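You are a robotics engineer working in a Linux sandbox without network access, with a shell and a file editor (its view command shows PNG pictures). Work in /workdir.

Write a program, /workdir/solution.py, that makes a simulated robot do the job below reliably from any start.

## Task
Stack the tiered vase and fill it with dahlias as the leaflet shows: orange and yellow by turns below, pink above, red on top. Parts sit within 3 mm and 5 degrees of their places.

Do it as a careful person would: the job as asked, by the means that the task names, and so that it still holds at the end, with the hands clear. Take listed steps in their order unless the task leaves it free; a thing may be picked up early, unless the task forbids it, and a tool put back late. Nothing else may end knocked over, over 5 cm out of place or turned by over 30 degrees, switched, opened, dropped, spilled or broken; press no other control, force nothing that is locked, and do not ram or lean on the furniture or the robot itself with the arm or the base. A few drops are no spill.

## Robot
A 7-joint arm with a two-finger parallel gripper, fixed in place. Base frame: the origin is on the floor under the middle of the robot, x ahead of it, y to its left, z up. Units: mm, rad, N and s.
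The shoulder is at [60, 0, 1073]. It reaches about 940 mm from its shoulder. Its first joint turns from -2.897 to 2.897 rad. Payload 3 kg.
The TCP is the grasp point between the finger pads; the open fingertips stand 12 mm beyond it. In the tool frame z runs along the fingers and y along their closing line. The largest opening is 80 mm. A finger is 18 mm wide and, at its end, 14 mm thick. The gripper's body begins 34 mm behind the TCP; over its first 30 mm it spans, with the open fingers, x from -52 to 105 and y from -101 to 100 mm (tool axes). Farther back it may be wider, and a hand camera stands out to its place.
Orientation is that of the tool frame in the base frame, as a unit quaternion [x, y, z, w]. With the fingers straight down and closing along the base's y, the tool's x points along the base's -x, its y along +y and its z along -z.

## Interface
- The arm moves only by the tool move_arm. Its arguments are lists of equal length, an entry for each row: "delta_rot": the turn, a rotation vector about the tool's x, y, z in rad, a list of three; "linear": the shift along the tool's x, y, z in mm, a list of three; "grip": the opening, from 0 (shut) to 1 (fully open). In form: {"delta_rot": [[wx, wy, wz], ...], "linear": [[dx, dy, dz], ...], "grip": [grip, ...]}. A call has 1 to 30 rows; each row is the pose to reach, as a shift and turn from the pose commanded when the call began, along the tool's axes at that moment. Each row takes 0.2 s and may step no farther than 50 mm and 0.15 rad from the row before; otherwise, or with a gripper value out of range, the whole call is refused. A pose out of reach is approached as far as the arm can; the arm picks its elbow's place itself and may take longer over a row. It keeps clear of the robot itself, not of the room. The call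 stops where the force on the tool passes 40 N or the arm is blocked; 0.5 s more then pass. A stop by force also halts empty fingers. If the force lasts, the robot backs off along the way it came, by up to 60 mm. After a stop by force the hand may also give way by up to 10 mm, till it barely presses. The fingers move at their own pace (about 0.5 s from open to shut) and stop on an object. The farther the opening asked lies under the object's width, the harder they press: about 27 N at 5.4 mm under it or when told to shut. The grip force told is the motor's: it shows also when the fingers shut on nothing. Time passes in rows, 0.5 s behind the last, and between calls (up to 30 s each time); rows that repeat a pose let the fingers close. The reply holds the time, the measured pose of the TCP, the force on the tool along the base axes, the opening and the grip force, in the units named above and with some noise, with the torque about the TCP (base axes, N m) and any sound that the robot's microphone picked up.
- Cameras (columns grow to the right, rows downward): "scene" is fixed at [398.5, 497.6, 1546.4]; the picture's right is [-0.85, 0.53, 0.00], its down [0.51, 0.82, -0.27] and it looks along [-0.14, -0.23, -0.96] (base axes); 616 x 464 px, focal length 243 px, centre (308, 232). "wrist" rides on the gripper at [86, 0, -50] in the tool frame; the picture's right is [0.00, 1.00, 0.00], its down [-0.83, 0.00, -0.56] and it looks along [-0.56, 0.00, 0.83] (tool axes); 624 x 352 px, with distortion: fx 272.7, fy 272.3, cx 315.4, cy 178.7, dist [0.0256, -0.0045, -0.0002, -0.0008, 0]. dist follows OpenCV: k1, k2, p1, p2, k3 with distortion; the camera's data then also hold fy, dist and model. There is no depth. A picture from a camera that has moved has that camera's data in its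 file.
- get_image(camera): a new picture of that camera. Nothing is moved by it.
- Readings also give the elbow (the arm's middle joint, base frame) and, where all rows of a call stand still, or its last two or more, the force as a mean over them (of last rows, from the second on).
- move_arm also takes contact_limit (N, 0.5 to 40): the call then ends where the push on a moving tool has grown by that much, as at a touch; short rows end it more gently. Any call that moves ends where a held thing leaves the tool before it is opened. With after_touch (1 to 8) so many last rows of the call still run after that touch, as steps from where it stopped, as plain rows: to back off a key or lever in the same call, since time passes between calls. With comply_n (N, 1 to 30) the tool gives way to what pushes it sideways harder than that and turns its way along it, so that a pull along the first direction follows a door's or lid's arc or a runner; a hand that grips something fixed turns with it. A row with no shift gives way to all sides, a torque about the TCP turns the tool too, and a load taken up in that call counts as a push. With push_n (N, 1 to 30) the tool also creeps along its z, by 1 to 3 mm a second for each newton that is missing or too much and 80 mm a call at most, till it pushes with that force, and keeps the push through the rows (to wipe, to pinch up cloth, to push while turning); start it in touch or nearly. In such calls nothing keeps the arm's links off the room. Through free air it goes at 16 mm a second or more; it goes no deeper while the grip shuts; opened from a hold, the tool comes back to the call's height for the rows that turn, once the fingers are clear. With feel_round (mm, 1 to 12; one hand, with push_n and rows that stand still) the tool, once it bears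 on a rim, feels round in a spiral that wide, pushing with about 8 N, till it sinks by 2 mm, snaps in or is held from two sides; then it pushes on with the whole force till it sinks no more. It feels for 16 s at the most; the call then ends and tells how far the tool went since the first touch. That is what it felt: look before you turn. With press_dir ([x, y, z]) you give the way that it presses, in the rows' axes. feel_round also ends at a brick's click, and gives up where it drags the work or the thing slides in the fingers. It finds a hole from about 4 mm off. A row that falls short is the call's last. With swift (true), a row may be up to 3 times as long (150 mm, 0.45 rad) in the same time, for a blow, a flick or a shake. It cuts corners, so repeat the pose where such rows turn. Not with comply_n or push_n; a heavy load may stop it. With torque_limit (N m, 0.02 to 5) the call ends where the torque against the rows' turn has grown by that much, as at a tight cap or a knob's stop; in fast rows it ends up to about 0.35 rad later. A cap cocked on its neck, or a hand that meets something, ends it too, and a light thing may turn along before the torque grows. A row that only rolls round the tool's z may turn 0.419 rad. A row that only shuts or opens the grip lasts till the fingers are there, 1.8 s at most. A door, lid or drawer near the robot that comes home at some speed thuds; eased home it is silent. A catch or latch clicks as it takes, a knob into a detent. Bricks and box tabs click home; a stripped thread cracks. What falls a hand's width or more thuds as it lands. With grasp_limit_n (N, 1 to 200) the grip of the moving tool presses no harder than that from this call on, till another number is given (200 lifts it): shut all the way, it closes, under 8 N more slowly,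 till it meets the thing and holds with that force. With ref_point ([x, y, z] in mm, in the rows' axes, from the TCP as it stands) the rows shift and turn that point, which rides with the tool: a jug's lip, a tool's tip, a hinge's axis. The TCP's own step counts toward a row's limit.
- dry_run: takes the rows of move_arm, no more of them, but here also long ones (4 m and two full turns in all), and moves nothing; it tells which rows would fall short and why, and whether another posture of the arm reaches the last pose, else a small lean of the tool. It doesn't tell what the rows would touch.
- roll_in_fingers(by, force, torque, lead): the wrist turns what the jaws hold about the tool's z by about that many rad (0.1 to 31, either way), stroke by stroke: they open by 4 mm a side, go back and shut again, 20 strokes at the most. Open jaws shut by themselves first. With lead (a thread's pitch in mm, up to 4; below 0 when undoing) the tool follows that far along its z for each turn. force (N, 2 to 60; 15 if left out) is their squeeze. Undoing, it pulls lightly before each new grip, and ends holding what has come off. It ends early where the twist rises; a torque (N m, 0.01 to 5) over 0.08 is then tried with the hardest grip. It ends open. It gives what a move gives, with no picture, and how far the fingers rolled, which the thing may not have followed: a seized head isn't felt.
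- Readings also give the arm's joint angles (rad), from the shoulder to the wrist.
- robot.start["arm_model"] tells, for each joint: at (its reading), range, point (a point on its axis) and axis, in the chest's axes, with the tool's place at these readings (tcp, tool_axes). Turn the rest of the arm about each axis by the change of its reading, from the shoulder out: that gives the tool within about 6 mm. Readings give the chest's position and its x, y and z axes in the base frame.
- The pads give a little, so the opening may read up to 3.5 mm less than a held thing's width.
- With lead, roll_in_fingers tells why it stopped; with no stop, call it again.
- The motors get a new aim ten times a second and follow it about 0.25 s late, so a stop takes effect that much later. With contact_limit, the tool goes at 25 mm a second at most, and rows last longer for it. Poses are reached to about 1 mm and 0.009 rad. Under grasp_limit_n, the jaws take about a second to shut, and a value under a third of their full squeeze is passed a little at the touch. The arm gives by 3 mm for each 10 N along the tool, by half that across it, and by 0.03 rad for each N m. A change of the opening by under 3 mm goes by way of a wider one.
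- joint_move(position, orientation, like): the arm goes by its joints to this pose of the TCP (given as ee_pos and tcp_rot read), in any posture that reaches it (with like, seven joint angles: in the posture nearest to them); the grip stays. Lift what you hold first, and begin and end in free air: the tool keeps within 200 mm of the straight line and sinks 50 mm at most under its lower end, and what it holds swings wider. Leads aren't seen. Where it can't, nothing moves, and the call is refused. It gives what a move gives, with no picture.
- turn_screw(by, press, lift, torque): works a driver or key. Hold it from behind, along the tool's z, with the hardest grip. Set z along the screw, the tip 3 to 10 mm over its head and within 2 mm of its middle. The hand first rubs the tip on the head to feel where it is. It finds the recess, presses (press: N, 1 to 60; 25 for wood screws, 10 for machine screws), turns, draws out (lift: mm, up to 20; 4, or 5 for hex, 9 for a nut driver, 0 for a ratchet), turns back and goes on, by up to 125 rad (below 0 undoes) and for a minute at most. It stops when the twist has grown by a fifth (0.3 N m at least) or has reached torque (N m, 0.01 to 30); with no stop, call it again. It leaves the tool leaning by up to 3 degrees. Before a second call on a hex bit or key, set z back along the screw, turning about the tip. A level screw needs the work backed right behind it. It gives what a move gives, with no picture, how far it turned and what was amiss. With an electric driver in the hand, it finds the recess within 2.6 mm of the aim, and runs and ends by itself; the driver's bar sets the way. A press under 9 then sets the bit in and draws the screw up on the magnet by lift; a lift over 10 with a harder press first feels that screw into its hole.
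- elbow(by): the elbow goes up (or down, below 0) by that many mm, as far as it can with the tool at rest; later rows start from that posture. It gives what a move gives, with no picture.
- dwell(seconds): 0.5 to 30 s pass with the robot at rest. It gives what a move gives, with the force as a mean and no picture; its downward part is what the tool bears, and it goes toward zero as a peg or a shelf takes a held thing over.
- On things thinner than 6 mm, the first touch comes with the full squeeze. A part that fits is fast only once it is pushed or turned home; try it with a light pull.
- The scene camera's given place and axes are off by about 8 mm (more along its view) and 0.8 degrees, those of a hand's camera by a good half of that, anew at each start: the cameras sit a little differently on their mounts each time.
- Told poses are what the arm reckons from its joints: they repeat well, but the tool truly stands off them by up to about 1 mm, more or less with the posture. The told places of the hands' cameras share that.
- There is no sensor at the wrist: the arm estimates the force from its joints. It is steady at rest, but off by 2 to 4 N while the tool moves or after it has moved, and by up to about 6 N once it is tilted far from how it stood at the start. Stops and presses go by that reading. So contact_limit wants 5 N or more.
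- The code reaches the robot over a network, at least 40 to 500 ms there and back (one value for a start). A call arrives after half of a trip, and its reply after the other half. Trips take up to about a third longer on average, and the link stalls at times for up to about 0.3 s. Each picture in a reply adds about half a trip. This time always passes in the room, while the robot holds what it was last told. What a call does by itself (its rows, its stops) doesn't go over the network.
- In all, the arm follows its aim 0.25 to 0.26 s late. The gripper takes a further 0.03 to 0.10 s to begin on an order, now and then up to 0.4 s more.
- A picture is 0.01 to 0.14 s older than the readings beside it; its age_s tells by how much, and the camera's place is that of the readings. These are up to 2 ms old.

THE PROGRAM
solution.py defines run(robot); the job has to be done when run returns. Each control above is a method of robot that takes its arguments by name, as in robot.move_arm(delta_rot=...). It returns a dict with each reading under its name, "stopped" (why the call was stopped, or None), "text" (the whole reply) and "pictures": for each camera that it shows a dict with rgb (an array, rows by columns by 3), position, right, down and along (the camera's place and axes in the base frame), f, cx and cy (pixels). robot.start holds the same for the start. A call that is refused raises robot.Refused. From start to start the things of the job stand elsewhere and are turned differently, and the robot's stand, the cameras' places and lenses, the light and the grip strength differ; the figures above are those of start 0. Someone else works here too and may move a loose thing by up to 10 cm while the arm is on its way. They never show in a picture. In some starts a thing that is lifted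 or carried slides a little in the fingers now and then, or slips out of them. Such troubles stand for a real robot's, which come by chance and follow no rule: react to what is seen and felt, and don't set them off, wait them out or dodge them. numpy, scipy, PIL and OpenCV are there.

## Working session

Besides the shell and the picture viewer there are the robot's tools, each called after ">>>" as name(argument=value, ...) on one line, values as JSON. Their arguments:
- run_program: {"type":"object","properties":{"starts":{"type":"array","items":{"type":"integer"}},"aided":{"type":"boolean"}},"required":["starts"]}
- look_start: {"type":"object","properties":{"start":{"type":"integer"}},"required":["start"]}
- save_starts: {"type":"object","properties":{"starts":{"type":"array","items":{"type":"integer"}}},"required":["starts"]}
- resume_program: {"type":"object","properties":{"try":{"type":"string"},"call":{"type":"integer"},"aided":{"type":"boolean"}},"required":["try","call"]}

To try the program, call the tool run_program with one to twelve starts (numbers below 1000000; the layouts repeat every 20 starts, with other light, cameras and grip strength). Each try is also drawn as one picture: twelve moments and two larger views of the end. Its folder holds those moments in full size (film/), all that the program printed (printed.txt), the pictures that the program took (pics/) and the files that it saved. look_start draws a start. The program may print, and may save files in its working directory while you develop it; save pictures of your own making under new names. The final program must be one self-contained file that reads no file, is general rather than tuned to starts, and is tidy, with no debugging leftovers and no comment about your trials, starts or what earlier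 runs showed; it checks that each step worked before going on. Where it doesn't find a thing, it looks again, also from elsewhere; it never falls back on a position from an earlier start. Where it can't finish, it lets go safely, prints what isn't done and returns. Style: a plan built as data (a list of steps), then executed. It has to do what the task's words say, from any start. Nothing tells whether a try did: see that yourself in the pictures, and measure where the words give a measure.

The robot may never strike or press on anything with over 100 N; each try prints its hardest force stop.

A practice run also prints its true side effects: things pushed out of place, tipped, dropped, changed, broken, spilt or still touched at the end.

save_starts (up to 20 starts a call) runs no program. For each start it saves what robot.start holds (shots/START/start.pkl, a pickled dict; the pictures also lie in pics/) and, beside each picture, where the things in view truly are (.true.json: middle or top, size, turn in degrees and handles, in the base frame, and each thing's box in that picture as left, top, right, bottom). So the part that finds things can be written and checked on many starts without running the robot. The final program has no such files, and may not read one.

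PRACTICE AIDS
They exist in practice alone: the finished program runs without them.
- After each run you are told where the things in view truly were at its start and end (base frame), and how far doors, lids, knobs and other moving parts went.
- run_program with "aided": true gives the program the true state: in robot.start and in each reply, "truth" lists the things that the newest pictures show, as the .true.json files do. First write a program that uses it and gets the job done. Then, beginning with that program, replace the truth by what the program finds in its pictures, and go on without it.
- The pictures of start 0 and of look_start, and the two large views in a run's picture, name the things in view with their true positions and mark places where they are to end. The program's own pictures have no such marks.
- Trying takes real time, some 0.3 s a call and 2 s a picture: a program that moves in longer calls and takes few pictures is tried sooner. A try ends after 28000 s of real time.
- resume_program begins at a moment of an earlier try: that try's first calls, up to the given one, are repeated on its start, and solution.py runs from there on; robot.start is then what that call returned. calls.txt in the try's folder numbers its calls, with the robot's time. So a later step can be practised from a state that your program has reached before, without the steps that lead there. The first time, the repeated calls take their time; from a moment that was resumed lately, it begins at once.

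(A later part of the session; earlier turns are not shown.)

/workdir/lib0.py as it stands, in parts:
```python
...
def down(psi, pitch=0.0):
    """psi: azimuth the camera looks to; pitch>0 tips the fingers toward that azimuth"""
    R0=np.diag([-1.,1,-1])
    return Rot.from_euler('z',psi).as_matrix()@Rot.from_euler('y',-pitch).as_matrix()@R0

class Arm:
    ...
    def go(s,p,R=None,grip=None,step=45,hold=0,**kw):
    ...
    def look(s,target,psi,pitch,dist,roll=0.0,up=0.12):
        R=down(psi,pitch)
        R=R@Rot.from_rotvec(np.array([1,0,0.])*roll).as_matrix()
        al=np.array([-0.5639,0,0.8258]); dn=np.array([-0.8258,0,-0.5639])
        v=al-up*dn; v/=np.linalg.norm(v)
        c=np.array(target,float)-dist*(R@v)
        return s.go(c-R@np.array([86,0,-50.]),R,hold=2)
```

View /workdir/tmp/b.png

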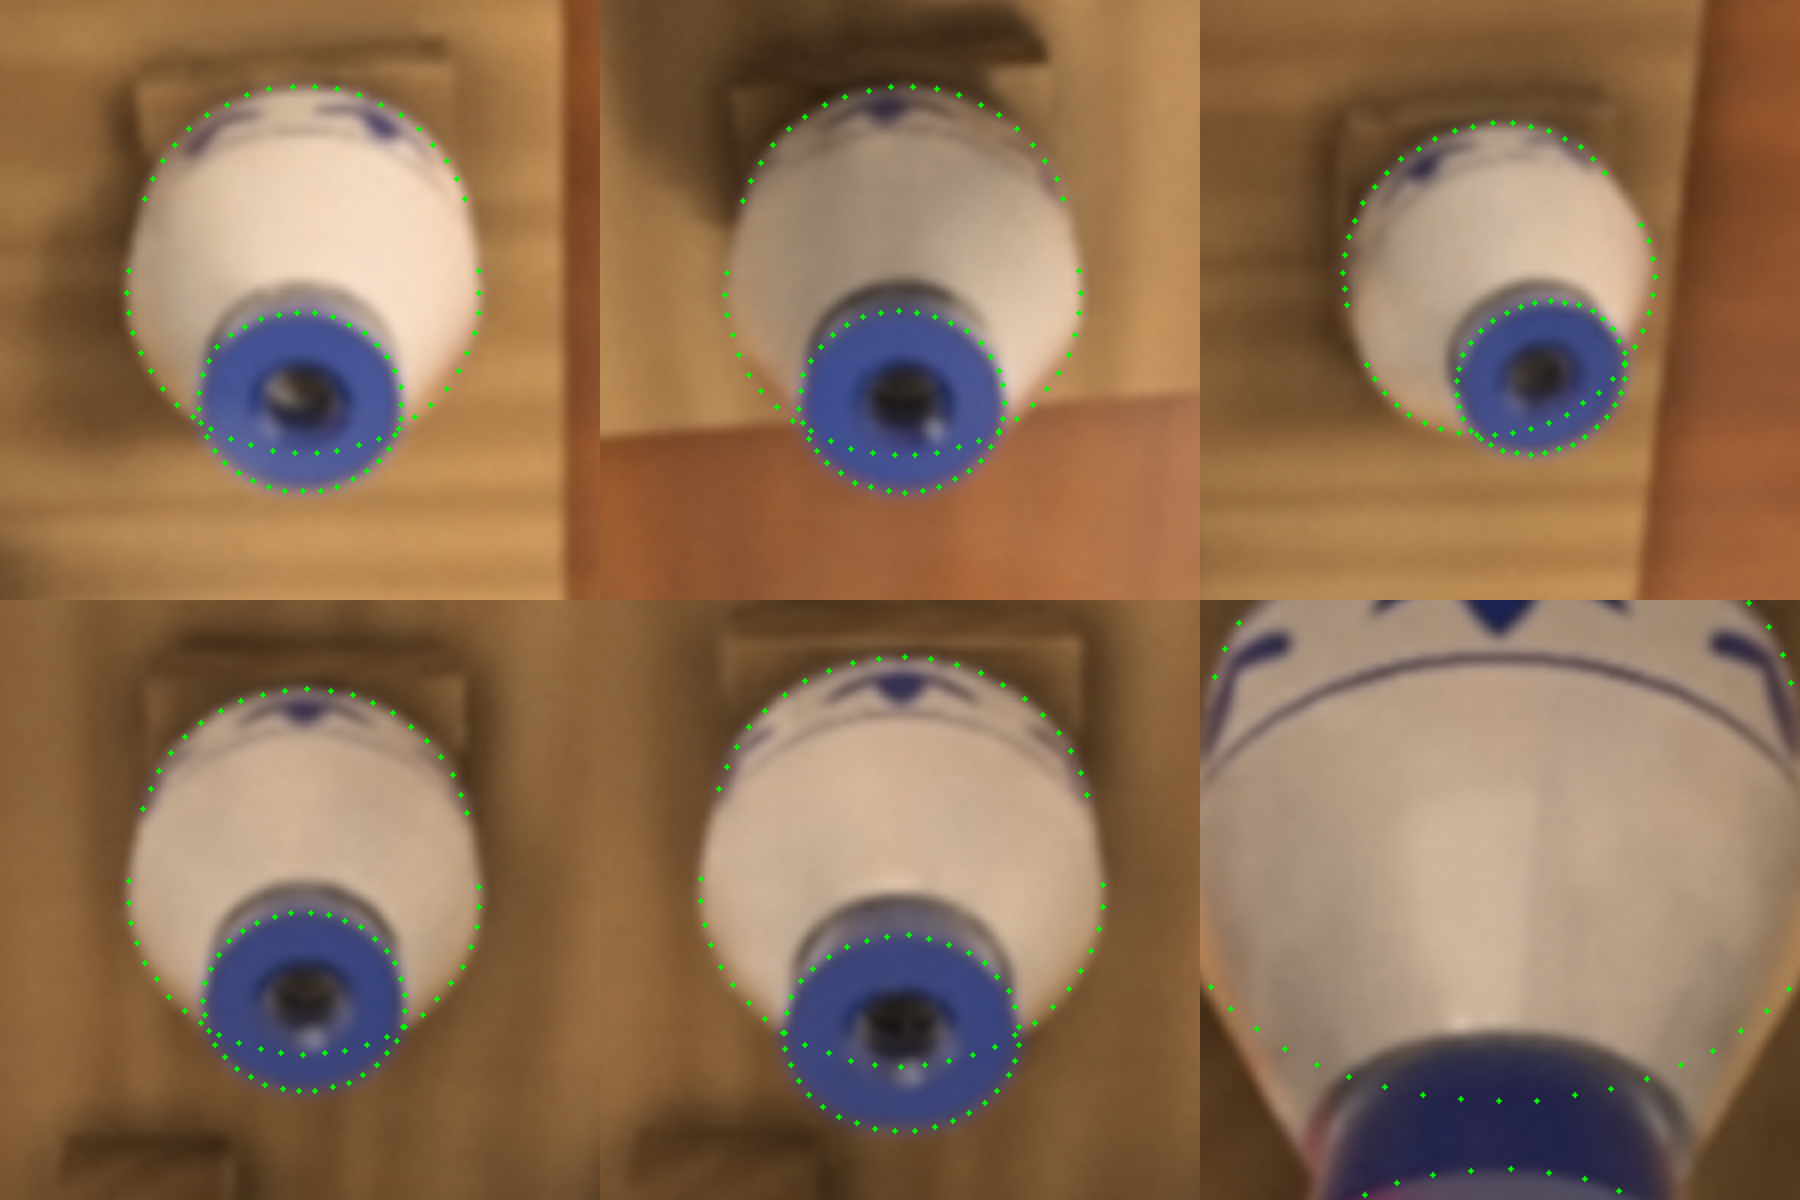

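```bash
cd /workdir
cat > ex4.py <<'EOF'
def run(robot):
    a=Arm(robot); out=[]
    def shot(tag,cam='wrist'):
        r=robot.get_image(camera=cam)
        out.append((tag,r,a.last)); print(tag,a.last['ee_pos'],a.last['joint angles'],a.last['finger_gap'],a.last['wrist_force'],a.last['elbow'])
    D=np.radians
    T=robot.start['truth']
    get=lambda n:np.array([t for t in T if t['name']==n][0]['centre'],float)
    V=get('tiered vase'); F=np.array([t['centre'] for t in T if t['name'].endswith('dahlia')])
    e=get('top tier')-get('spouted tier'); ax=np.arctan2(e[1],e[0])+D(5); ex=np.array([np.cos(ax),np.sin(ax),0]); ey=np.array([-ex[1],ex[0],0])
    n=ax+D(90)
    a.go([a.p[0],a.p[1],1150])
    a.look(V-40*ey,n,D(-10),430,up=0.15); shot('survey')
    for psi,pitch,dist in [(-80,0,230),(0,-25,210),(0,15,230),(80,0,230)]:
        a.look(V+[0,0,20],n+D(psi),D(pitch),dist); shot(f'vase_{psi}_{pitch}')
    a.look(V-280*ex-50*ey+[0,0,40],n,D(-15),290,up=0.12); shot('left')
    a.look(V+280*ex-50*ey+[0,0,40],n,D(-15),290,up=0.12); shot('right')
    for t in T:
        if t['name'].endswith('dahlia') and (np.array(t['centre'])-V)@ex>0 and (np.array(t['centre'])-V)@ex<350:
            a.go([t['centre'][0],t['centre'][1],940],down(ax),grip=0.75,hold=2); shot('hover_'+t['name'])
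    a.go(V+[0,0,220],down(n))
    for t in T:
        if t['name'].endswith('dahlia') and (np.array(t['centre'])-V)@ex<-330:
            a.go([t['centre'][0],t['centre'][1],940],down(ax+np.pi),grip=0.75,hold=2); shot('hover_'+t['name'])
    c=robot.start['pictures']['scene']
    if abs(c['position'][0]-398.5)<0.2:
        a.go([300,380,1200],down(D(5)),grip=1)
        for k,(psi,pitch,roll) in enumerate([(0,85,90),(0,85,180)]):
            R=down(D(5),D(85))@Rot.from_euler('z',D(roll)*(1 if k==0 else 0.99)).as_matrix()
            a.go([470,440,1300],R,hold=2); shot(f'hand{k}','scene')
    pickle.dump(out,open('ex.pkl','wb'))
EOF
cat lib0.py ex4.py > solution.py
```

```text
(no output)
```

>>> run_program(starts=[0,1,2,16,4,5,6,10,13,14], aided=true)

```text
start 0: the program ran to its end; ended at 67 s after 37 calls; force stops 0; side effects: none; picture: runs/007_start0/film.png
truly, at the start (base frame, mm): tiered vase middle [283.0, 561.0, 793.0], turned -9.0 degrees; spouted tier middle [58.0, 517.0, 811.0], turned 5.0 degrees; top tier middle [462.0, 465.0, 798.0], turned 5.0 degrees; orange dahlia middle [531.0, 534.0, 829.0], turned 5.0 degrees; yellow dahlia middle [-139.0, 470.0, 829.0], turned 5.0 degrees; orange dahlia middle [-82.0, 566.0, 829.0], turned 5.0 degrees; yellow dahlia middle [606.0, 454.0, 829.0], turned 5.0 degrees; orange dahlia middle [672.0, 460.0, 829.0], turned 5.0 degrees; yellow dahlia middle [-148.0, 560.0, 829.0], turned 5.0 degrees; pink dahlia middle [-16.0, 572.0, 829.0], turned 5.0 degrees; pink dahlia middle [-72.0, 480.0, 829.0], turned 5.0 degrees; pink dahlia middle [662.0, 546.0, 829.0], turned 5.0 degrees; pink dahlia middle [539.0, 444.0, 829.0], turned 5.0 degrees; red dahlia middle [598.0, 544.0, 829.0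], turned 5.0 degrees
truly, at the end (base frame, mm): tiered vase middle [283.0, 561.0, 793.0], turned -9.0 degrees; spouted tier middle [58.0, 517.0, 811.0], turned 5.0 degrees; top tier middle [462.0, 465.0, 798.0], turned 5.0 degrees; orange dahlia middle [531.0, 534.0, 829.0], turned 5.0 degrees; yellow dahlia middle [-139.0, 470.0, 829.0], turned 5.0 degrees; orange dahlia middle [-82.0, 566.0, 829.0], turned 5.0 degrees; yellow dahlia middle [606.0, 454.0, 829.0], turned 5.0 degrees; orange dahlia middle [672.0, 460.0, 829.0], turned 5.0 degrees; yellow dahlia middle [-148.0, 560.0, 829.0], turned 5.0 degrees; pink dahlia middle [-16.0, 572.0, 829.0], turned 5.0 degrees; pink dahlia middle [-72.0, 480.0, 829.0], turned 5.0 degrees; pink dahlia middle [662.0, 546.0, 829.0], turned 5.0 degrees; pink dahlia middle [539.0, 444.0, 829.0], turned 5.0 degrees; red dahlia middle [598.0, 544.0, 829.0], turned 5.0 degrees
survey [279.7, 480.1, 1142.2] [0.677, 0.0, 0.489, 1.855, -0.065, 1.447, -0.349] 80.0 [0.6, -2.2, 0.5] [93.1, 76.0, 1388.8]
vase_-80_0 [263.1, 558.1, 967.3] [0.815, 0.279, 0.426, 2.012, -0.147, 0.883, 1.187] 80.0 [0.0, -1.4, 1.0] [144.0, 138.9, 1356.1]
vase_0_-25 [285.0, 608.1, 940.6] [0.897, 0.785, 0.522, 1.288, -0.429, 1.6, -0.077] 80.0 [-0.4, -1.5, 0.2] [199.0, 239.8, 1246.1]
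vase_0_15 [281.1, 501.8, 956.7] [0.37, 0.108, 0.771, 2.379, 0.051, 0.445, -0.445] 80.0 [0.1, 0.5, 0.1] [125.9, 87.0, 1380.9]
vase_80_0 [302.7, 557.2, 967.1] [0.398, 0.417, 0.826, 1.948, -0.377, 0.939, -1.518] 80.0 [-0.4, -2.7, 1.0] [202.0, 125.0, 1339.1]
left [1.2, 529.9, 1045.5] [0.836, 0.199, 0.883, 1.929, -0.105, 1.342, 0.234] 80.0 [1.0, -1.1, 0.4] [88.9, 127.1, 1372.1]
right [561.7, 506.5, 1045.5] [0.585, 0.789, 0.456, 0.99, -0.461, 1.648, -0.56] 80.0 [0.6, -0.9, -0.4] [270.1, 183.0, 1243.0]
hover_orange dahlia [531.1, 533.5, 940.0] [0.607, 0.658, 0.307, 1.484, -0.218, 1.033, 1.009] 60.0 [-0.1, -1.9, 1.0] [255.9, 166.0, 1275.0]
hover_yellow dahlia [605.5, 453.8, 940.0] [0.476, 0.648, 0.278, 1.496, -0.195, 1.026, 0.843] 60.0 [-1.6, -0.1, 0.5] [275.0, 136.1, 1277.0]
hover_pink dahlia [538.7, 443.8, 939.9] [0.478, 0.473, 0.304, 1.784, -0.175, 0.913, 0.899] 60.0 [1.7, 0.0, 0.3] [239.2, 120.0, 1317.9]
hover_red dahlia [598.1, 544.1, 939.8] [0.625, 0.866, 0.269, 1.119, -0.222, 1.187, 0.927] 60.0 [0.8, -1.0, -0.6] [284.0, 189.0, 1217.0]
hover_yellow dahlia [-139.2, 469.8, 940.1] [0.824, 0.199, 1.147, 2.334, -0.267, 0.749, -0.937] 60.0 [0.5, -0.7, -0.9] [70.0, 121.1, 1375.9]
hover_orange dahlia [-81.6, 565.8, 939.9] [0.923, 0.443, 0.942, 2.054, -0.468, 0.878, -0.969] 60.0 [0.6, -0.3, 0.7] [115.0, 183.0, 1338.2]
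hover_yellow dahlia [-148.0, 559.4, 940.2] [1.059, 0.487, 0.93, 1.998, -0.497, 0.906, -0.845] 60.0 [0.6, 0.6, -0.5] [95.8, 199.0, 1329.1]
hover_pink dahlia [-71.8, 480.1, 940.0] [0.649, 0.127, 1.187, 2.384, -0.18, 0.717, -1.133] 60.0 [0.1, -1.0, 0.1] [69.9, 104.0, 1383.2]
hand0 [436.4, 428.4, 1279.9] [-0.332, -0.794, 1.065, 2.374, 0.086, 0.091, 1.995] 80.0 [-0.8, 0.5, 0.6] [-103.0, 132.0, 1322.9]
hand1 [436.4, 428.1, 1280.0] [-0.34, -0.808, 1.077, 2.374, 0.14, 0.094, 2.068] 80.0 [-0.3, 0.8, 1.3] [-104.7, 136.1, 1319.8]

start 1: the program ran to its end; ended at 48 s after 32 calls; force stops 0; side effects: none; picture: runs/007_start1/film.png
truly, at the start (base frame, mm): tiered vase middle [582.0, 155.0, 793.0], turned -49.0 degrees; spouted tier middle [360.0, 307.0, 811.0], turned -55.0 degrees; top tier middle [678.0, 1.0, 798.0], turned -46.0 degrees; orange dahlia middle [775.0, -8.0, 829.0], turned -46.0 degrees; yellow dahlia middle [221.0, 454.0, 829.0], turned -55.0 degrees; orange dahlia middle [333.0, 453.0, 829.0], turned -55.0 degrees; yellow dahlia middle [760.0, -118.0, 829.0], turned -46.0 degrees; orange dahlia middle [807.0, -165.0, 829.0], turned -46.0 degrees; yellow dahlia middle [294.0, 507.0, 829.0], turned -55.0 degrees; pink dahlia middle [371.0, 399.0, 829.0], turned -55.0 degrees; pink dahlia middle [263.0, 401.0, 829.0], turned -55.0 degrees; pink dahlia middle [867.0, -103.0, 829.0], turned -46.0 degrees; pink dahlia middle [710.0, -71.0, 829.0], turned -46.0 degrees; red dahlia middle [825.0, -54.0, 829.0], turned -46.0 degrees; leaflet middle [739.0, 356.0, 893.0], turned -43.0 degrees; long dahlia rack middle [327.0, 388.0, 781.0], turned -55.0 degrees
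truly, at the end (base frame, mm): tiered vase middle [582.0, 155.0, 793.0], turned -49.0 degrees; spouted tier middle [360.0, 307.0, 811.0], turned -55.0 degrees; top tier middle [678.0, 1.0, 798.0], turned -46.0 degrees; orange dahlia middle [775.0, -8.0, 829.0], turned -46.0 degrees; yellow dahlia middle [221.0, 454.0, 829.0], turned -55.0 degrees; orange dahlia middle [333.0, 453.0, 829.0], turned -55.0 degrees; yellow dahlia middle [760.0, -118.0, 829.0], turned -46.0 degrees; orange dahlia middle [807.0, -165.0, 829.0], turned -46.0 degrees; yellow dahlia middle [294.0, 507.0, 829.0], turned -55.0 degrees; pink dahlia middle [371.0, 399.0, 829.0], turned -55.0 degrees; pink dahlia middle [263.0, 401.0, 829.0], turned -55.0 degrees; pink dahlia middle [867.0, -103.0, 829.0], turned -46.0 degrees; pink dahlia middle [710.0, -71.0, 829.0], turned -46.0 degrees; red dahlia middle [825.0, -54.0, 829.0], turned -46.0 degrees; long dahlia rack middle [327.0, 388.0, 781.0], turned -55.0 degrees; spray bottle middle [297.0, 735.0, 895.0], turned -115.0 degrees
survey [530.6, 92.1, 1142.4] [0.394, -0.164, -0.15, 2.044, -0.127, 1.405, -0.614] 80.1 [0.9, -0.9, -0.9] [92.0, -0.0, 1398.0]
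vase_-80_0 [563.8, 164.7, 967.2] [0.389, 0.084, -0.075, 2.253, 0.014, 0.806, 0.812] 80.1 [0.3, -0.4, -0.4] [162.9, 34.9, 1381.3]
vase_0_-25 [612.0, 191.8, 940.9] [0.353, 0.478, 0.052, 1.705, -0.225, 1.36, -0.394] 80.1 [0.9, -0.6, -1.2] [264.0, 79.0, 1316.0]
vase_0_15 [544.2, 108.7, 957.0] [0.155, -0.047, 0.052, 2.512, 0.354, 0.499, -0.984] 80.1 [-1.4, 0.0, -1.1] [125.7, 15.0, 1391.9]
vase_80_0 [595.5, 140.3, 967.2] [0.164, 0.145, 0.093, 2.173, -0.017, 0.824, -2.018] 80.1 [0.2, -0.7, -0.3] [184.1, 27.9, 1374.0]
left [336.9, 297.9, 1046.2] [0.435, -0.258, 0.377, 2.361, 0.068, 1.283, -0.133] 80.1 [0.8, -0.4, -1.7] [41.0, 25.1, 1398.1]
right [773.1, -53.9, 1044.9] [-0.005, 0.702, -0.019, 1.084, -0.195, 1.517, -0.885] 80.1 [0.4, -0.7, -1.1] [327.1, -2.9, 1261.0]
hover_orange dahlia [775.0, -8.4, 939.6] [0.129, 0.654, -0.18, 1.468, 0.126, 1.031, 0.602] 60.0 [0.8, -0.2, -0.4] [316.9, 17.9, 1274.0]
hover_yellow dahlia [760.1, -117.9, 940.0] [-0.003, 0.639, -0.206, 1.497, 0.141, 1.021, 0.436] 60.0 [1.3, 0.0, 0.2] [312.9, -18.3, 1278.0]
hover_pink dahlia [710.0, -71.1, 939.2] [0.075, 0.466, -0.206, 1.78, 0.115, 0.908, 0.501] 60.0 [0.9, 0.4, -0.1] [275.0, -0.9, 1318.9]
hover_red dahlia [825.0, -53.8, 939.5] [0.037, 0.864, -0.173, 1.107, 0.14, 1.185, 0.552] 60.0 [0.8, -0.3, 0.3] [352.8, -4.0, 1216.0]
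hover_yellow dahlia [220.8, 454.2, 940.4] [0.665, 0.005, 0.564, 2.438, -0.002, 0.7, -1.232] 60.0 [-0.6, 1.1, 1.0] [89.0, 78.7, 1388.9]
hover_orange dahlia [333.1, 453.2, 940.1] [0.564, 0.143, 0.466, 2.274, -0.093, 0.744, -1.368] 60.0 [0.4, -0.4, 0.2] [140.2, 94.0, 1375.1]
hover_yellow dahlia [293.8, 507.2, 940.2] [0.649, 0.23, 0.497, 2.168, -0.154, 0.778, -1.216] 60.0 [0.1, 0.6, -1.2] [150.0, 118.0, 1364.0]
hover_pink dahlia [262.8, 401.3, 940.2] [0.592, -0.093, 0.517, 2.543, 0.075, 0.681, -1.414] 60.0 [-0.1, 0.2, -0.1] [72.0, 57.0, 1394.0]

start 2: the program ran to its end; ended at 44 s after 32 calls; force stops 0; side effects: none; picture: runs/007_start2/film.png
truly, at the start (base frame, mm): tiered vase middle [303.0, 583.0, 793.0], turned -1.0 degrees; spouted tier middle [102.0, 512.0, 811.0], turned -5.0 degrees; top tier middle [476.0, 473.0, 798.0], turned -3.0 degrees; orange dahlia middle [552.0, 532.0, 829.0], turned -3.0 degrees; yellow dahlia middle [-101.0, 502.0, 829.0], turned -5.0 degrees; orange dahlia middle [-27.0, 586.0, 829.0], turned -5.0 degrees; yellow dahlia middle [617.0, 442.0, 829.0], turned -3.0 degrees; orange dahlia middle [683.0, 440.0, 829.0], turned -3.0 degrees; yellow dahlia middle [-93.0, 592.0, 829.0], turned -5.0 degrees; pink dahlia middle [39.0, 580.0, 829.0], turned -5.0 degrees; pink dahlia middle [-33.0, 500.0, 829.0], turned -5.0 degrees; pink dahlia middle [684.0, 526.0, 829.0], turned -3.0 degrees; pink dahlia middle [548.0, 442.0, 829.0], turned -3.0 degrees; red dahlia middle [621.0, 533.0, 829.0], turned -3.0 degrees
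truly, at the end (base frame, mm): tiered vase middle [303.0, 583.0, 793.0], turned -1.0 degrees; spouted tier middle [102.0, 512.0, 811.0], turned -5.0 degrees; top tier middle [476.0, 473.0, 798.0], turned -3.0 degrees; orange dahlia middle [552.0, 532.0, 829.0], turned -3.0 degrees; yellow dahlia middle [-101.0, 502.0, 829.0], turned -5.0 degrees; orange dahlia middle [-27.0, 586.0, 829.0], turned -5.0 degrees; yellow dahlia middle [617.0, 442.0, 829.0], turned -3.0 degrees; orange dahlia middle [683.0, 440.0, 829.0], turned -3.0 degrees; yellow dahlia middle [-93.0, 592.0, 829.0], turned -5.0 degrees; pink dahlia middle [39.0, 580.0, 829.0], turned -5.0 degrees; pink dahlia middle [-33.0, 500.0, 829.0], turned -5.0 degrees; pink dahlia middle [684.0, 526.0, 829.0], turned -3.0 degrees; pink dahlia middle [548.0, 442.0, 829.0], turned -3.0 degrees; red dahlia middle [621.0, 533.0, 829.0], turned -3.0 degrees; long dahlia rack middle [19.0, 540.0, 781.0], turned -5.0 degrees; dinner candle middle [15.0, 780.0, 771.0], turned -87.0 degrees
survey [301.9, 501.9, 1142.6] [0.663, 0.103, 0.506, 1.742, -0.113, 1.473, -0.36] 80.1 [-1.3, -0.5, -0.3] [117.0, 95.9, 1380.0]
vase_-80_0 [283.3, 580.3, 966.8] [0.843, 0.353, 0.389, 1.904, -0.164, 0.913, 1.15] 80.1 [0.4, -1.1, -1.2] [157.1, 156.1, 1342.9]
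vase_0_-25 [304.4, 630.6, 941.4] [0.96, 0.897, 0.48, 1.075, -0.449, 1.686, -0.145] 80.1 [-1.4, 0.0, 1.3] [197.0, 262.1, 1213.1]
vase_0_15 [302.3, 524.0, 956.9] [0.377, 0.206, 0.745, 2.276, -0.049, 0.478, -0.415] 80.1 [0.6, -1.8, -1.5] [154.0, 97.2, 1370.0]
vase_80_0 [323.0, 579.0, 967.5] [0.415, 0.517, 0.827, 1.824, -0.443, 1.0, -1.524] 80.1 [0.0, -0.2, -1.1] [223.0, 138.1, 1320.0]
left [22.3, 545.2, 1046.0] [0.853, 0.251, 0.843, 1.868, -0.148, 1.37, 0.202] 80.1 [0.2, -1.7, -0.4] [100.1, 139.9, 1364.9]
right [570.6, 535.7, 1045.0] [0.761, 1.07, 0.37, 0.456, -0.483, 1.85, -0.663] 80.1 [-0.7, 0.6, -0.6] [267.0, 238.1, 1157.0]
hover_orange dahlia [539.8, 531.8, 939.9] [0.724, 0.654, 0.145, 1.464, -0.101, 1.03, 0.906] 60.0 [0.4, -0.8, -1.8] [245.0, 179.1, 1274.1]
hover_yellow dahlia [605.1, 441.3, 939.9] [0.585, 0.604, 0.119, 1.546, -0.079, 0.997, 0.74] 60.0 [-0.1, -1.2, -1.7] [260.0, 144.1, 1287.1]
hover_pink dahlia [535.7, 441.5, 939.8] [0.621, 0.447, 0.14, 1.805, -0.077, 0.895, 0.81] 60.0 [0.9, -0.6, -2.0] [224.0, 132.0, 1323.1]
hover_red dahlia [609.1, 532.7, 939.3] [0.691, 0.852, 0.127, 1.124, -0.103, 1.173, 0.829] 60.0 [0.8, -1.8, -0.4] [278.1, 194.0, 1220.1]
hover_yellow dahlia [-112.6, 501.2, 940.5] [0.958, 0.22, 0.949, 2.271, -0.264, 0.754, -1.033] 60.0 [0.6, -0.8, -1.3] [72.0, 133.0, 1370.9]
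hover_orange dahlia [-38.3, 585.6, 940.4] [0.963, 0.419, 0.819, 2.023, -0.401, 0.862, -1.119] 60.0 [-0.8, -1.4, -1.7] [113.1, 181.9, 1339.1]
hover_yellow dahlia [-104.7, 591.3, 940.0] [1.096, 0.485, 0.81, 1.939, -0.445, 0.902, -0.993] 60.0 [0.4, -2.0, -1.2] [96.8, 203.0, 1326.2]
hover_pink dahlia [-44.9, 500.1, 939.5] [0.801, 0.145, 0.976, 2.34, -0.18, 0.726, -1.218] 60.0 [-0.1, -1.4, -1.1] [75.1, 113.0, 1379.0]

start 16: the program ran to its end; ended at 47 s after 32 calls; force stops 0; side effects: none; picture: runs/007_start16/film.png
truly, at the start (base frame, mm): tiered vase middle [544.0, -273.0, 793.0], turned -68.0 degrees; spouted tier middle [513.0, -37.0, 811.0], turned -89.0 degrees; top tier middle [485.0, -455.0, 798.0], turned -94.0 degrees; orange dahlia middle [541.0, -533.0, 829.0], turned -94.0 degrees; yellow dahlia middle [482.0, 163.0, 829.0], turned -89.0 degrees; orange dahlia middle [573.0, 98.0, 829.0], turned -89.0 degrees; yellow dahlia middle [450.0, -595.0, 829.0], turned -94.0 degrees; orange dahlia middle [446.0, -661.0, 829.0], turned -94.0 degrees; yellow dahlia middle [572.0, 164.0, 829.0], turned -89.0 degrees; pink dahlia middle [574.0, 32.0, 829.0], turned -89.0 degrees; pink dahlia middle [486.0, 95.0, 829.0], turned -89.0 degrees; pink dahlia middle [532.0, -665.0, 829.0], turned -94.0 degrees; pink dahlia middle [452.0, -527.0, 829.0], turned -94.0 degrees; red dahlia middle [541.0, -601.0, 829.0], turned -94.0 degrees
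truly, at the end (base frame, mm): orange dahlia middle [541.0, -533.0, 829.0], turned -94.0 degrees; yellow dahlia middle [482.0, 163.0, 829.0], turned -89.0 degrees; orange dahlia middle [573.0, 98.0, 829.0], turned -89.0 degrees; yellow dahlia middle [450.0, -595.0, 829.0], turned -94.0 degrees; orange dahlia middle [446.0, -661.0, 829.0], turned -94.0 degrees; yellow dahlia middle [572.0, 164.0, 829.0], turned -89.0 degrees; pink dahlia middle [574.0, 32.0, 829.0], turned -89.0 degrees; pink dahlia middle [486.0, 95.0, 829.0], turned -89.0 degrees; pink dahlia middle [532.0, -665.0, 829.0], turned -94.0 degrees; pink dahlia middle [452.0, -527.0, 829.0], turned -94.0 degrees; red dahlia middle [541.0, -601.0, 829.0], turned -94.0 degrees; long dahlia rack middle [531.0, 48.0, 781.0], turned -89.0 degrees; spray bottle middle [730.0, 310.0, 895.0], turned -160.0 degrees; spray bottle trigger middle [764.0, 323.0, 985.0], turned to -0.0 degrees (shut 0.0, open 20.0); dinner candle middle [780.0, -15.0, 771.0], turned -177.0 degrees; House Plants book middle [510.0, 490.0, 771.0], turned -83.0 degrees
truly, parts that move: spray bottle trigger turns from 0 (shut) to 20 (open) degrees: -0 at the start, -0 to -0 on the way, -0 at the end
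survey [463.1, -274.3, 1142.3] [-1.0, -0.148, 0.414, 2.016, -0.042, 1.403, -0.604] 80.0 [-1.8, -0.3, -1.1] [103.0, -5.1, 1397.0]
vase_-80_0 [540.2, -253.4, 967.6] [-1.011, 0.138, 0.532, 2.204, -0.093, 0.826, 0.958] 80.0 [-1.2, 0.7, 1.1] [156.0, -74.0, 1375.9]
vase_0_-25 [591.6, -272.1, 941.2] [-0.894, 0.602, 0.588, 1.618, -0.464, 1.463, -0.187] 80.0 [0.6, 1.3, -1.0] [243.1, -155.1, 1295.0]
vase_0_15 [484.9, -274.0, 956.5] [-1.326, -0.033, 0.747, 2.492, 0.365, 0.48, -0.906] 80.0 [-0.2, 0.6, -0.1] [126.0, -34.9, 1391.2]
vase_80_0 [541.0, -293.1, 967.3] [-1.319, 0.239, 0.794, 2.133, -0.229, 0.848, -1.806] 80.0 [-2.0, 0.0, 0.4] [149.9, -111.9, 1366.1]
left [495.5, 6.2, 1045.2] [-1.133, -0.339, 1.077, 2.264, 0.269, 1.323, -0.241] 80.0 [1.3, -0.2, -0.4] [97.0, 91.9, 1384.0]
right [507.3, -553.9, 1045.4] [-1.204, 0.789, 0.637, 1.059, -0.606, 1.625, -0.66] 80.0 [1.7, 3.7, -2.4] [203.2, -235.0, 1248.1]
hover_orange dahlia [541.2, -533.2, 940.2] [-1.216, 0.721, 0.503, 1.443, -0.367, 1.07, 0.902] 60.0 [-0.1, 0.6, 0.1] [188.1, -233.0, 1262.9]
hover_yellow dahlia [450.0, -595.0, 940.6] [-1.347, 0.686, 0.461, 1.484, -0.328, 1.047, 0.733] 60.0 [-0.6, 0.8, 0.4] [153.2, -242.9, 1271.0]
hover_pink dahlia [451.5, -527.3, 940.2] [-1.386, 0.522, 0.515, 1.765, -0.307, 0.934, 0.803] 60.0 [-0.9, -0.9, 0.8] [140.0, -209.0, 1311.0]
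hover_red dahlia [541.2, -601.2, 940.1] [-1.15, 0.915, 0.429, 1.075, -0.356, 1.218, 0.796] 60.0 [1.0, -0.2, 0.6] [212.2, -255.8, 1206.1]
hover_yellow dahlia [482.4, 163.4, 940.2] [-0.915, -0.26, 1.307, 2.524, 0.384, 0.723, -1.506] 60.0 [0.4, 0.7, -1.1] [85.9, 95.9, 1384.1]
hover_orange dahlia [572.9, 98.2, 940.0] [-1.773, -0.295, 1.955, 2.288, 0.394, 0.778, -1.686] 60.0 [0.5, 2.6, 0.4] [159.2, 104.1, 1365.9]
hover_yellow dahlia [571.6, 164.2, 940.1] [-1.716, -0.346, 2.009, 2.232, 0.44, 0.806, -1.592] 60.0 [-0.2, 0.8, 0.3] [154.0, 127.9, 1358.0]
hover_pink dahlia [486.2, 94.9, 939.9] [-1.772, 0.284, 1.96, 2.573, -0.405, 0.719, -1.079] 60.0 [0.9, 1.7, 0.0] [123.2, -72.7, 1385.0]

start 4: the program ran to its end; ended at 54 s after 35 calls; force stops 0; side effects: none; picture: runs/007_start4/film.png
truly, at the start (base frame, mm): tiered vase middle [267.0, 536.0, 793.0], turned 15.0 degrees; spouted tier middle [71.0, 506.0, 811.0], turned 10.0 degrees; top tier middle [458.0, 467.0, 798.0], turned 1.0 degrees; orange dahlia middle [530.0, 531.0, 829.0], turned 1.0 degrees; yellow dahlia middle [-122.0, 443.0, 829.0], turned 10.0 degrees; orange dahlia middle [-73.0, 544.0, 829.0], turned 10.0 degrees; yellow dahlia middle [601.0, 446.0, 829.0], turned 1.0 degrees; orange dahlia middle [667.0, 449.0, 829.0], turned 1.0 degrees; yellow dahlia middle [-138.0, 532.0, 829.0], turned 10.0 degrees; pink dahlia middle [-8.0, 555.0, 829.0], turned 10.0 degrees; pink dahlia middle [-56.0, 459.0, 829.0], turned 10.0 degrees; pink dahlia middle [663.0, 535.0, 829.0], turned 1.0 degrees; pink dahlia middle [533.0, 441.0, 829.0], turned 1.0 degrees; red dahlia middle [599.0, 537.0, 829.0], turned 1.0 degrees; long dahlia rack middle [-17.0, 511.0, 781.0], turned 10.0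 degrees; spray bottle middle [-310.0, 730.0, 895.0], turned -70.0 degrees
truly, at the end (base frame, mm): tiered vase middle [267.0, 536.0, 793.0], turned 15.0 degrees; spouted tier middle [71.0, 506.0, 811.0], turned 10.0 degrees; top tier middle [458.0, 467.0, 798.0], turned 1.0 degrees; orange dahlia middle [530.0, 531.0, 829.0], turned 1.0 degrees; orange dahlia middle [-73.0, 544.0, 829.0], turned 10.0 degrees; yellow dahlia middle [601.0, 446.0, 829.0], turned 1.0 degrees; orange dahlia middle [667.0, 449.0, 829.0], turned 1.0 degrees; yellow dahlia middle [-138.0, 532.0, 829.0], turned 10.0 degrees; pink dahlia middle [-8.0, 555.0, 829.0], turned 10.0 degrees; pink dahlia middle [-56.0, 459.0, 829.0], turned 10.0 degrees; pink dahlia middle [663.0, 535.0, 829.0], turned 1.0 degrees; pink dahlia middle [533.0, 441.0, 829.0], turned 1.0 degrees; red dahlia middle [599.0, 537.0, 829.0], turned 1.0 degrees
survey [265.7, 455.6, 1142.7] [0.819, -0.091, 0.34, 1.955, -0.04, 1.435, -0.394] 80.0 [0.2, -0.2, 0.0] [73.0, 54.1, 1395.0]
vase_-80_0 [246.5, 533.3, 966.8] [0.88, 0.188, 0.363, 2.126, -0.091, 0.845, 1.136] 80.0 [0.3, 2.6, -1.2] [123.9, 122.9, 1369.0]
vase_0_-25 [267.1, 584.4, 941.0] [0.934, 0.656, 0.438, 1.473, -0.349, 1.51, -0.112] 80.0 [0.8, 2.1, 0.5] [182.1, 223.0, 1278.0]
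vase_0_15 [266.2, 477.1, 956.4] [0.571, 0.007, 0.588, 2.47, 0.239, 0.433, -0.606] 80.0 [1.8, 1.8, 0.1] [95.0, 77.1, 1388.9]
vase_80_0 [286.4, 532.9, 967.1] [0.567, 0.264, 0.625, 2.068, -0.201, 0.873, -1.642] 80.0 [2.4, 2.0, -0.7] [157.9, 120.0, 1361.0]
left [-14.2, 497.7, 1045.3] [0.911, 0.063, 0.808, 2.04, -0.005, 1.316, 0.164] 80.0 [2.9, 2.0, -0.6] [59.8, 97.0, 1385.0]
right [546.4, 490.1, 1045.6] [0.583, 0.654, 0.387, 1.197, -0.389, 1.55, -0.59] 80.0 [-0.4, 1.4, 0.0] [253.9, 165.1, 1277.0]
hover_orange dahlia [529.3, 531.9, 940.0] [0.698, 0.635, 0.188, 1.501, -0.133, 1.021, 0.932] 60.0 [0.6, 1.9, -0.5] [244.1, 174.1, 1279.0]
hover_yellow dahlia [600.9, 446.8, 940.4] [0.56, 0.607, 0.161, 1.543, -0.11, 1.002, 0.763] 60.0 [2.0, 0.2, 0.7] [262.2, 143.0, 1285.9]
hover_pink dahlia [532.8, 441.9, 940.1] [0.586, 0.445, 0.183, 1.81, -0.103, 0.897, 0.827] 60.0 [1.8, 2.2, -0.3] [226.1, 128.1, 1323.0]
hover_red dahlia [599.1, 537.5, 939.9] [0.679, 0.838, 0.166, 1.152, -0.136, 1.166, 0.853] 60.0 [2.8, 1.9, -0.5] [276.9, 192.0, 1223.9]
hover_yellow dahlia [-122.0, 443.2, 939.6] [1.0, -0.003, 0.962, 2.449, 0.0, 0.695, -1.164] 60.0 [1.5, 1.7, -0.8] [27.8, 75.8, 1388.9]
hover_orange dahlia [-72.8, 544.0, 939.9] [1.0, 0.304, 0.829, 2.157, -0.312, 0.799, -1.105] 60.0 [1.4, 3.1, 0.4] [89.0, 157.0, 1358.0]
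hover_yellow dahlia [-138.8, 532.0, 940.2] [1.108, 0.337, 0.846, 2.126, -0.346, 0.817, -0.965] 60.0 [3.7, 2.2, -0.7] [74.1, 167.0, 1353.1]
hand0 [430.4, 426.8, 1277.0] [-0.305, -0.799, 1.073, 2.375, 0.318, 0.126, 1.745] 80.0 [1.6, 4.8, -1.5] [-108.1, 128.9, 1322.2]
hand1 [430.3, 426.8, 1277.2] [-0.314, -0.812, 1.082, 2.37, 0.358, 0.14, 2.054] 80.0 [-0.3, 2.6, -2.3] [-110.0, 131.8, 1319.0]

start 5: the program ran to its end; ended at 47 s after 32 calls; force stops 0; side effects: none; picture: runs/007_start5/film.png
truly, at the start (base frame, mm): tiered vase middle [286.0, 541.0, 793.0], turned -25.0 degrees; spouted tier middle [59.0, 502.0, 811.0], turned -2.0 degrees; top tier middle [466.0, 475.0, 798.0], turned -3.0 degrees; orange dahlia middle [543.0, 534.0, 829.0], turned -3.0 degrees; yellow dahlia middle [-143.0, 481.0, 829.0], turned -2.0 degrees; orange dahlia middle [-74.0, 569.0, 829.0], turned -2.0 degrees; yellow dahlia middle [608.0, 445.0, 829.0], turned -3.0 degrees; orange dahlia middle [673.0, 442.0, 829.0], turned -3.0 degrees; yellow dahlia middle [-140.0, 571.0, 829.0], turned -2.0 degrees; pink dahlia middle [-7.0, 567.0, 829.0], turned -2.0 degrees; pink dahlia middle [-75.0, 482.0, 829.0], turned -2.0 degrees; pink dahlia middle [675.0, 528.0, 829.0], turned -3.0 degrees; pink dahlia middle [539.0, 444.0, 829.0], turned -3.0 degrees; red dahlia middle [612.0, 535.0, 829.0], turned -3.0 degrees
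truly, at the end (base frame, mm): tiered vase middle [286.0, 541.0, 793.0], turned -25.0 degrees; spouted tier middle [59.0, 502.0, 811.0], turned -2.0 degrees; top tier middle [466.0, 475.0, 798.0], turned -3.0 degrees; orange dahlia middle [543.0, 534.0, 829.0], turned -3.0 degrees; yellow dahlia middle [-143.0, 481.0, 829.0], turned -2.0 degrees; orange dahlia middle [-74.0, 569.0, 829.0], turned -2.0 degrees; yellow dahlia middle [608.0, 445.0, 829.0], turned -3.0 degrees; orange dahlia middle [673.0, 442.0, 829.0], turned -3.0 degrees; yellow dahlia middle [-140.0, 571.0, 829.0], turned -2.0 degrees; pink dahlia middle [-7.0, 567.0, 829.0], turned -2.0 degrees; pink dahlia middle [-75.0, 482.0, 829.0], turned -2.0 degrees; pink dahlia middle [675.0, 528.0, 829.0], turned -3.0 degrees; pink dahlia middle [539.0, 444.0, 829.0], turned -3.0 degrees; red dahlia middle [612.0, 535.0, 829.0], turned -3.0 degrees; long dahlia rack middle [-25.0, 525.0, 781.0], turned -2.0 degrees; spray bottle middle [-310.0, 730.0, 895.0], turned -70.0 degrees
survey [287.9, 460.0, 1143.0] [0.738, -0.054, 0.391, 1.915, -0.054, 1.431, -0.456] 80.0 [-2.2, 1.0, 0.4] [81.8, 62.8, 1393.1]
vase_-80_0 [266.4, 537.2, 967.3] [0.831, 0.22, 0.386, 2.086, -0.112, 0.857, 1.089] 80.0 [-0.2, 1.2, -0.7] [134.1, 126.9, 1365.1]
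vase_0_-25 [285.2, 588.0, 941.3] [0.888, 0.696, 0.487, 1.424, -0.408, 1.534, -0.141] 80.0 [-1.8, 1.3, -0.5] [193.0, 224.9, 1269.1]
vase_0_15 [287.3, 481.4, 957.4] [0.424, 0.049, 0.696, 2.424, 0.199, 0.452, -0.644] 80.0 [-0.9, 0.9, -0.3] [110.0, 81.2, 1386.0]
vase_80_0 [306.6, 538.2, 967.5] [0.445, 0.328, 0.735, 2.018, -0.281, 0.895, -1.656] 80.0 [-0.5, 1.1, -0.1] [180.0, 119.0, 1352.0]
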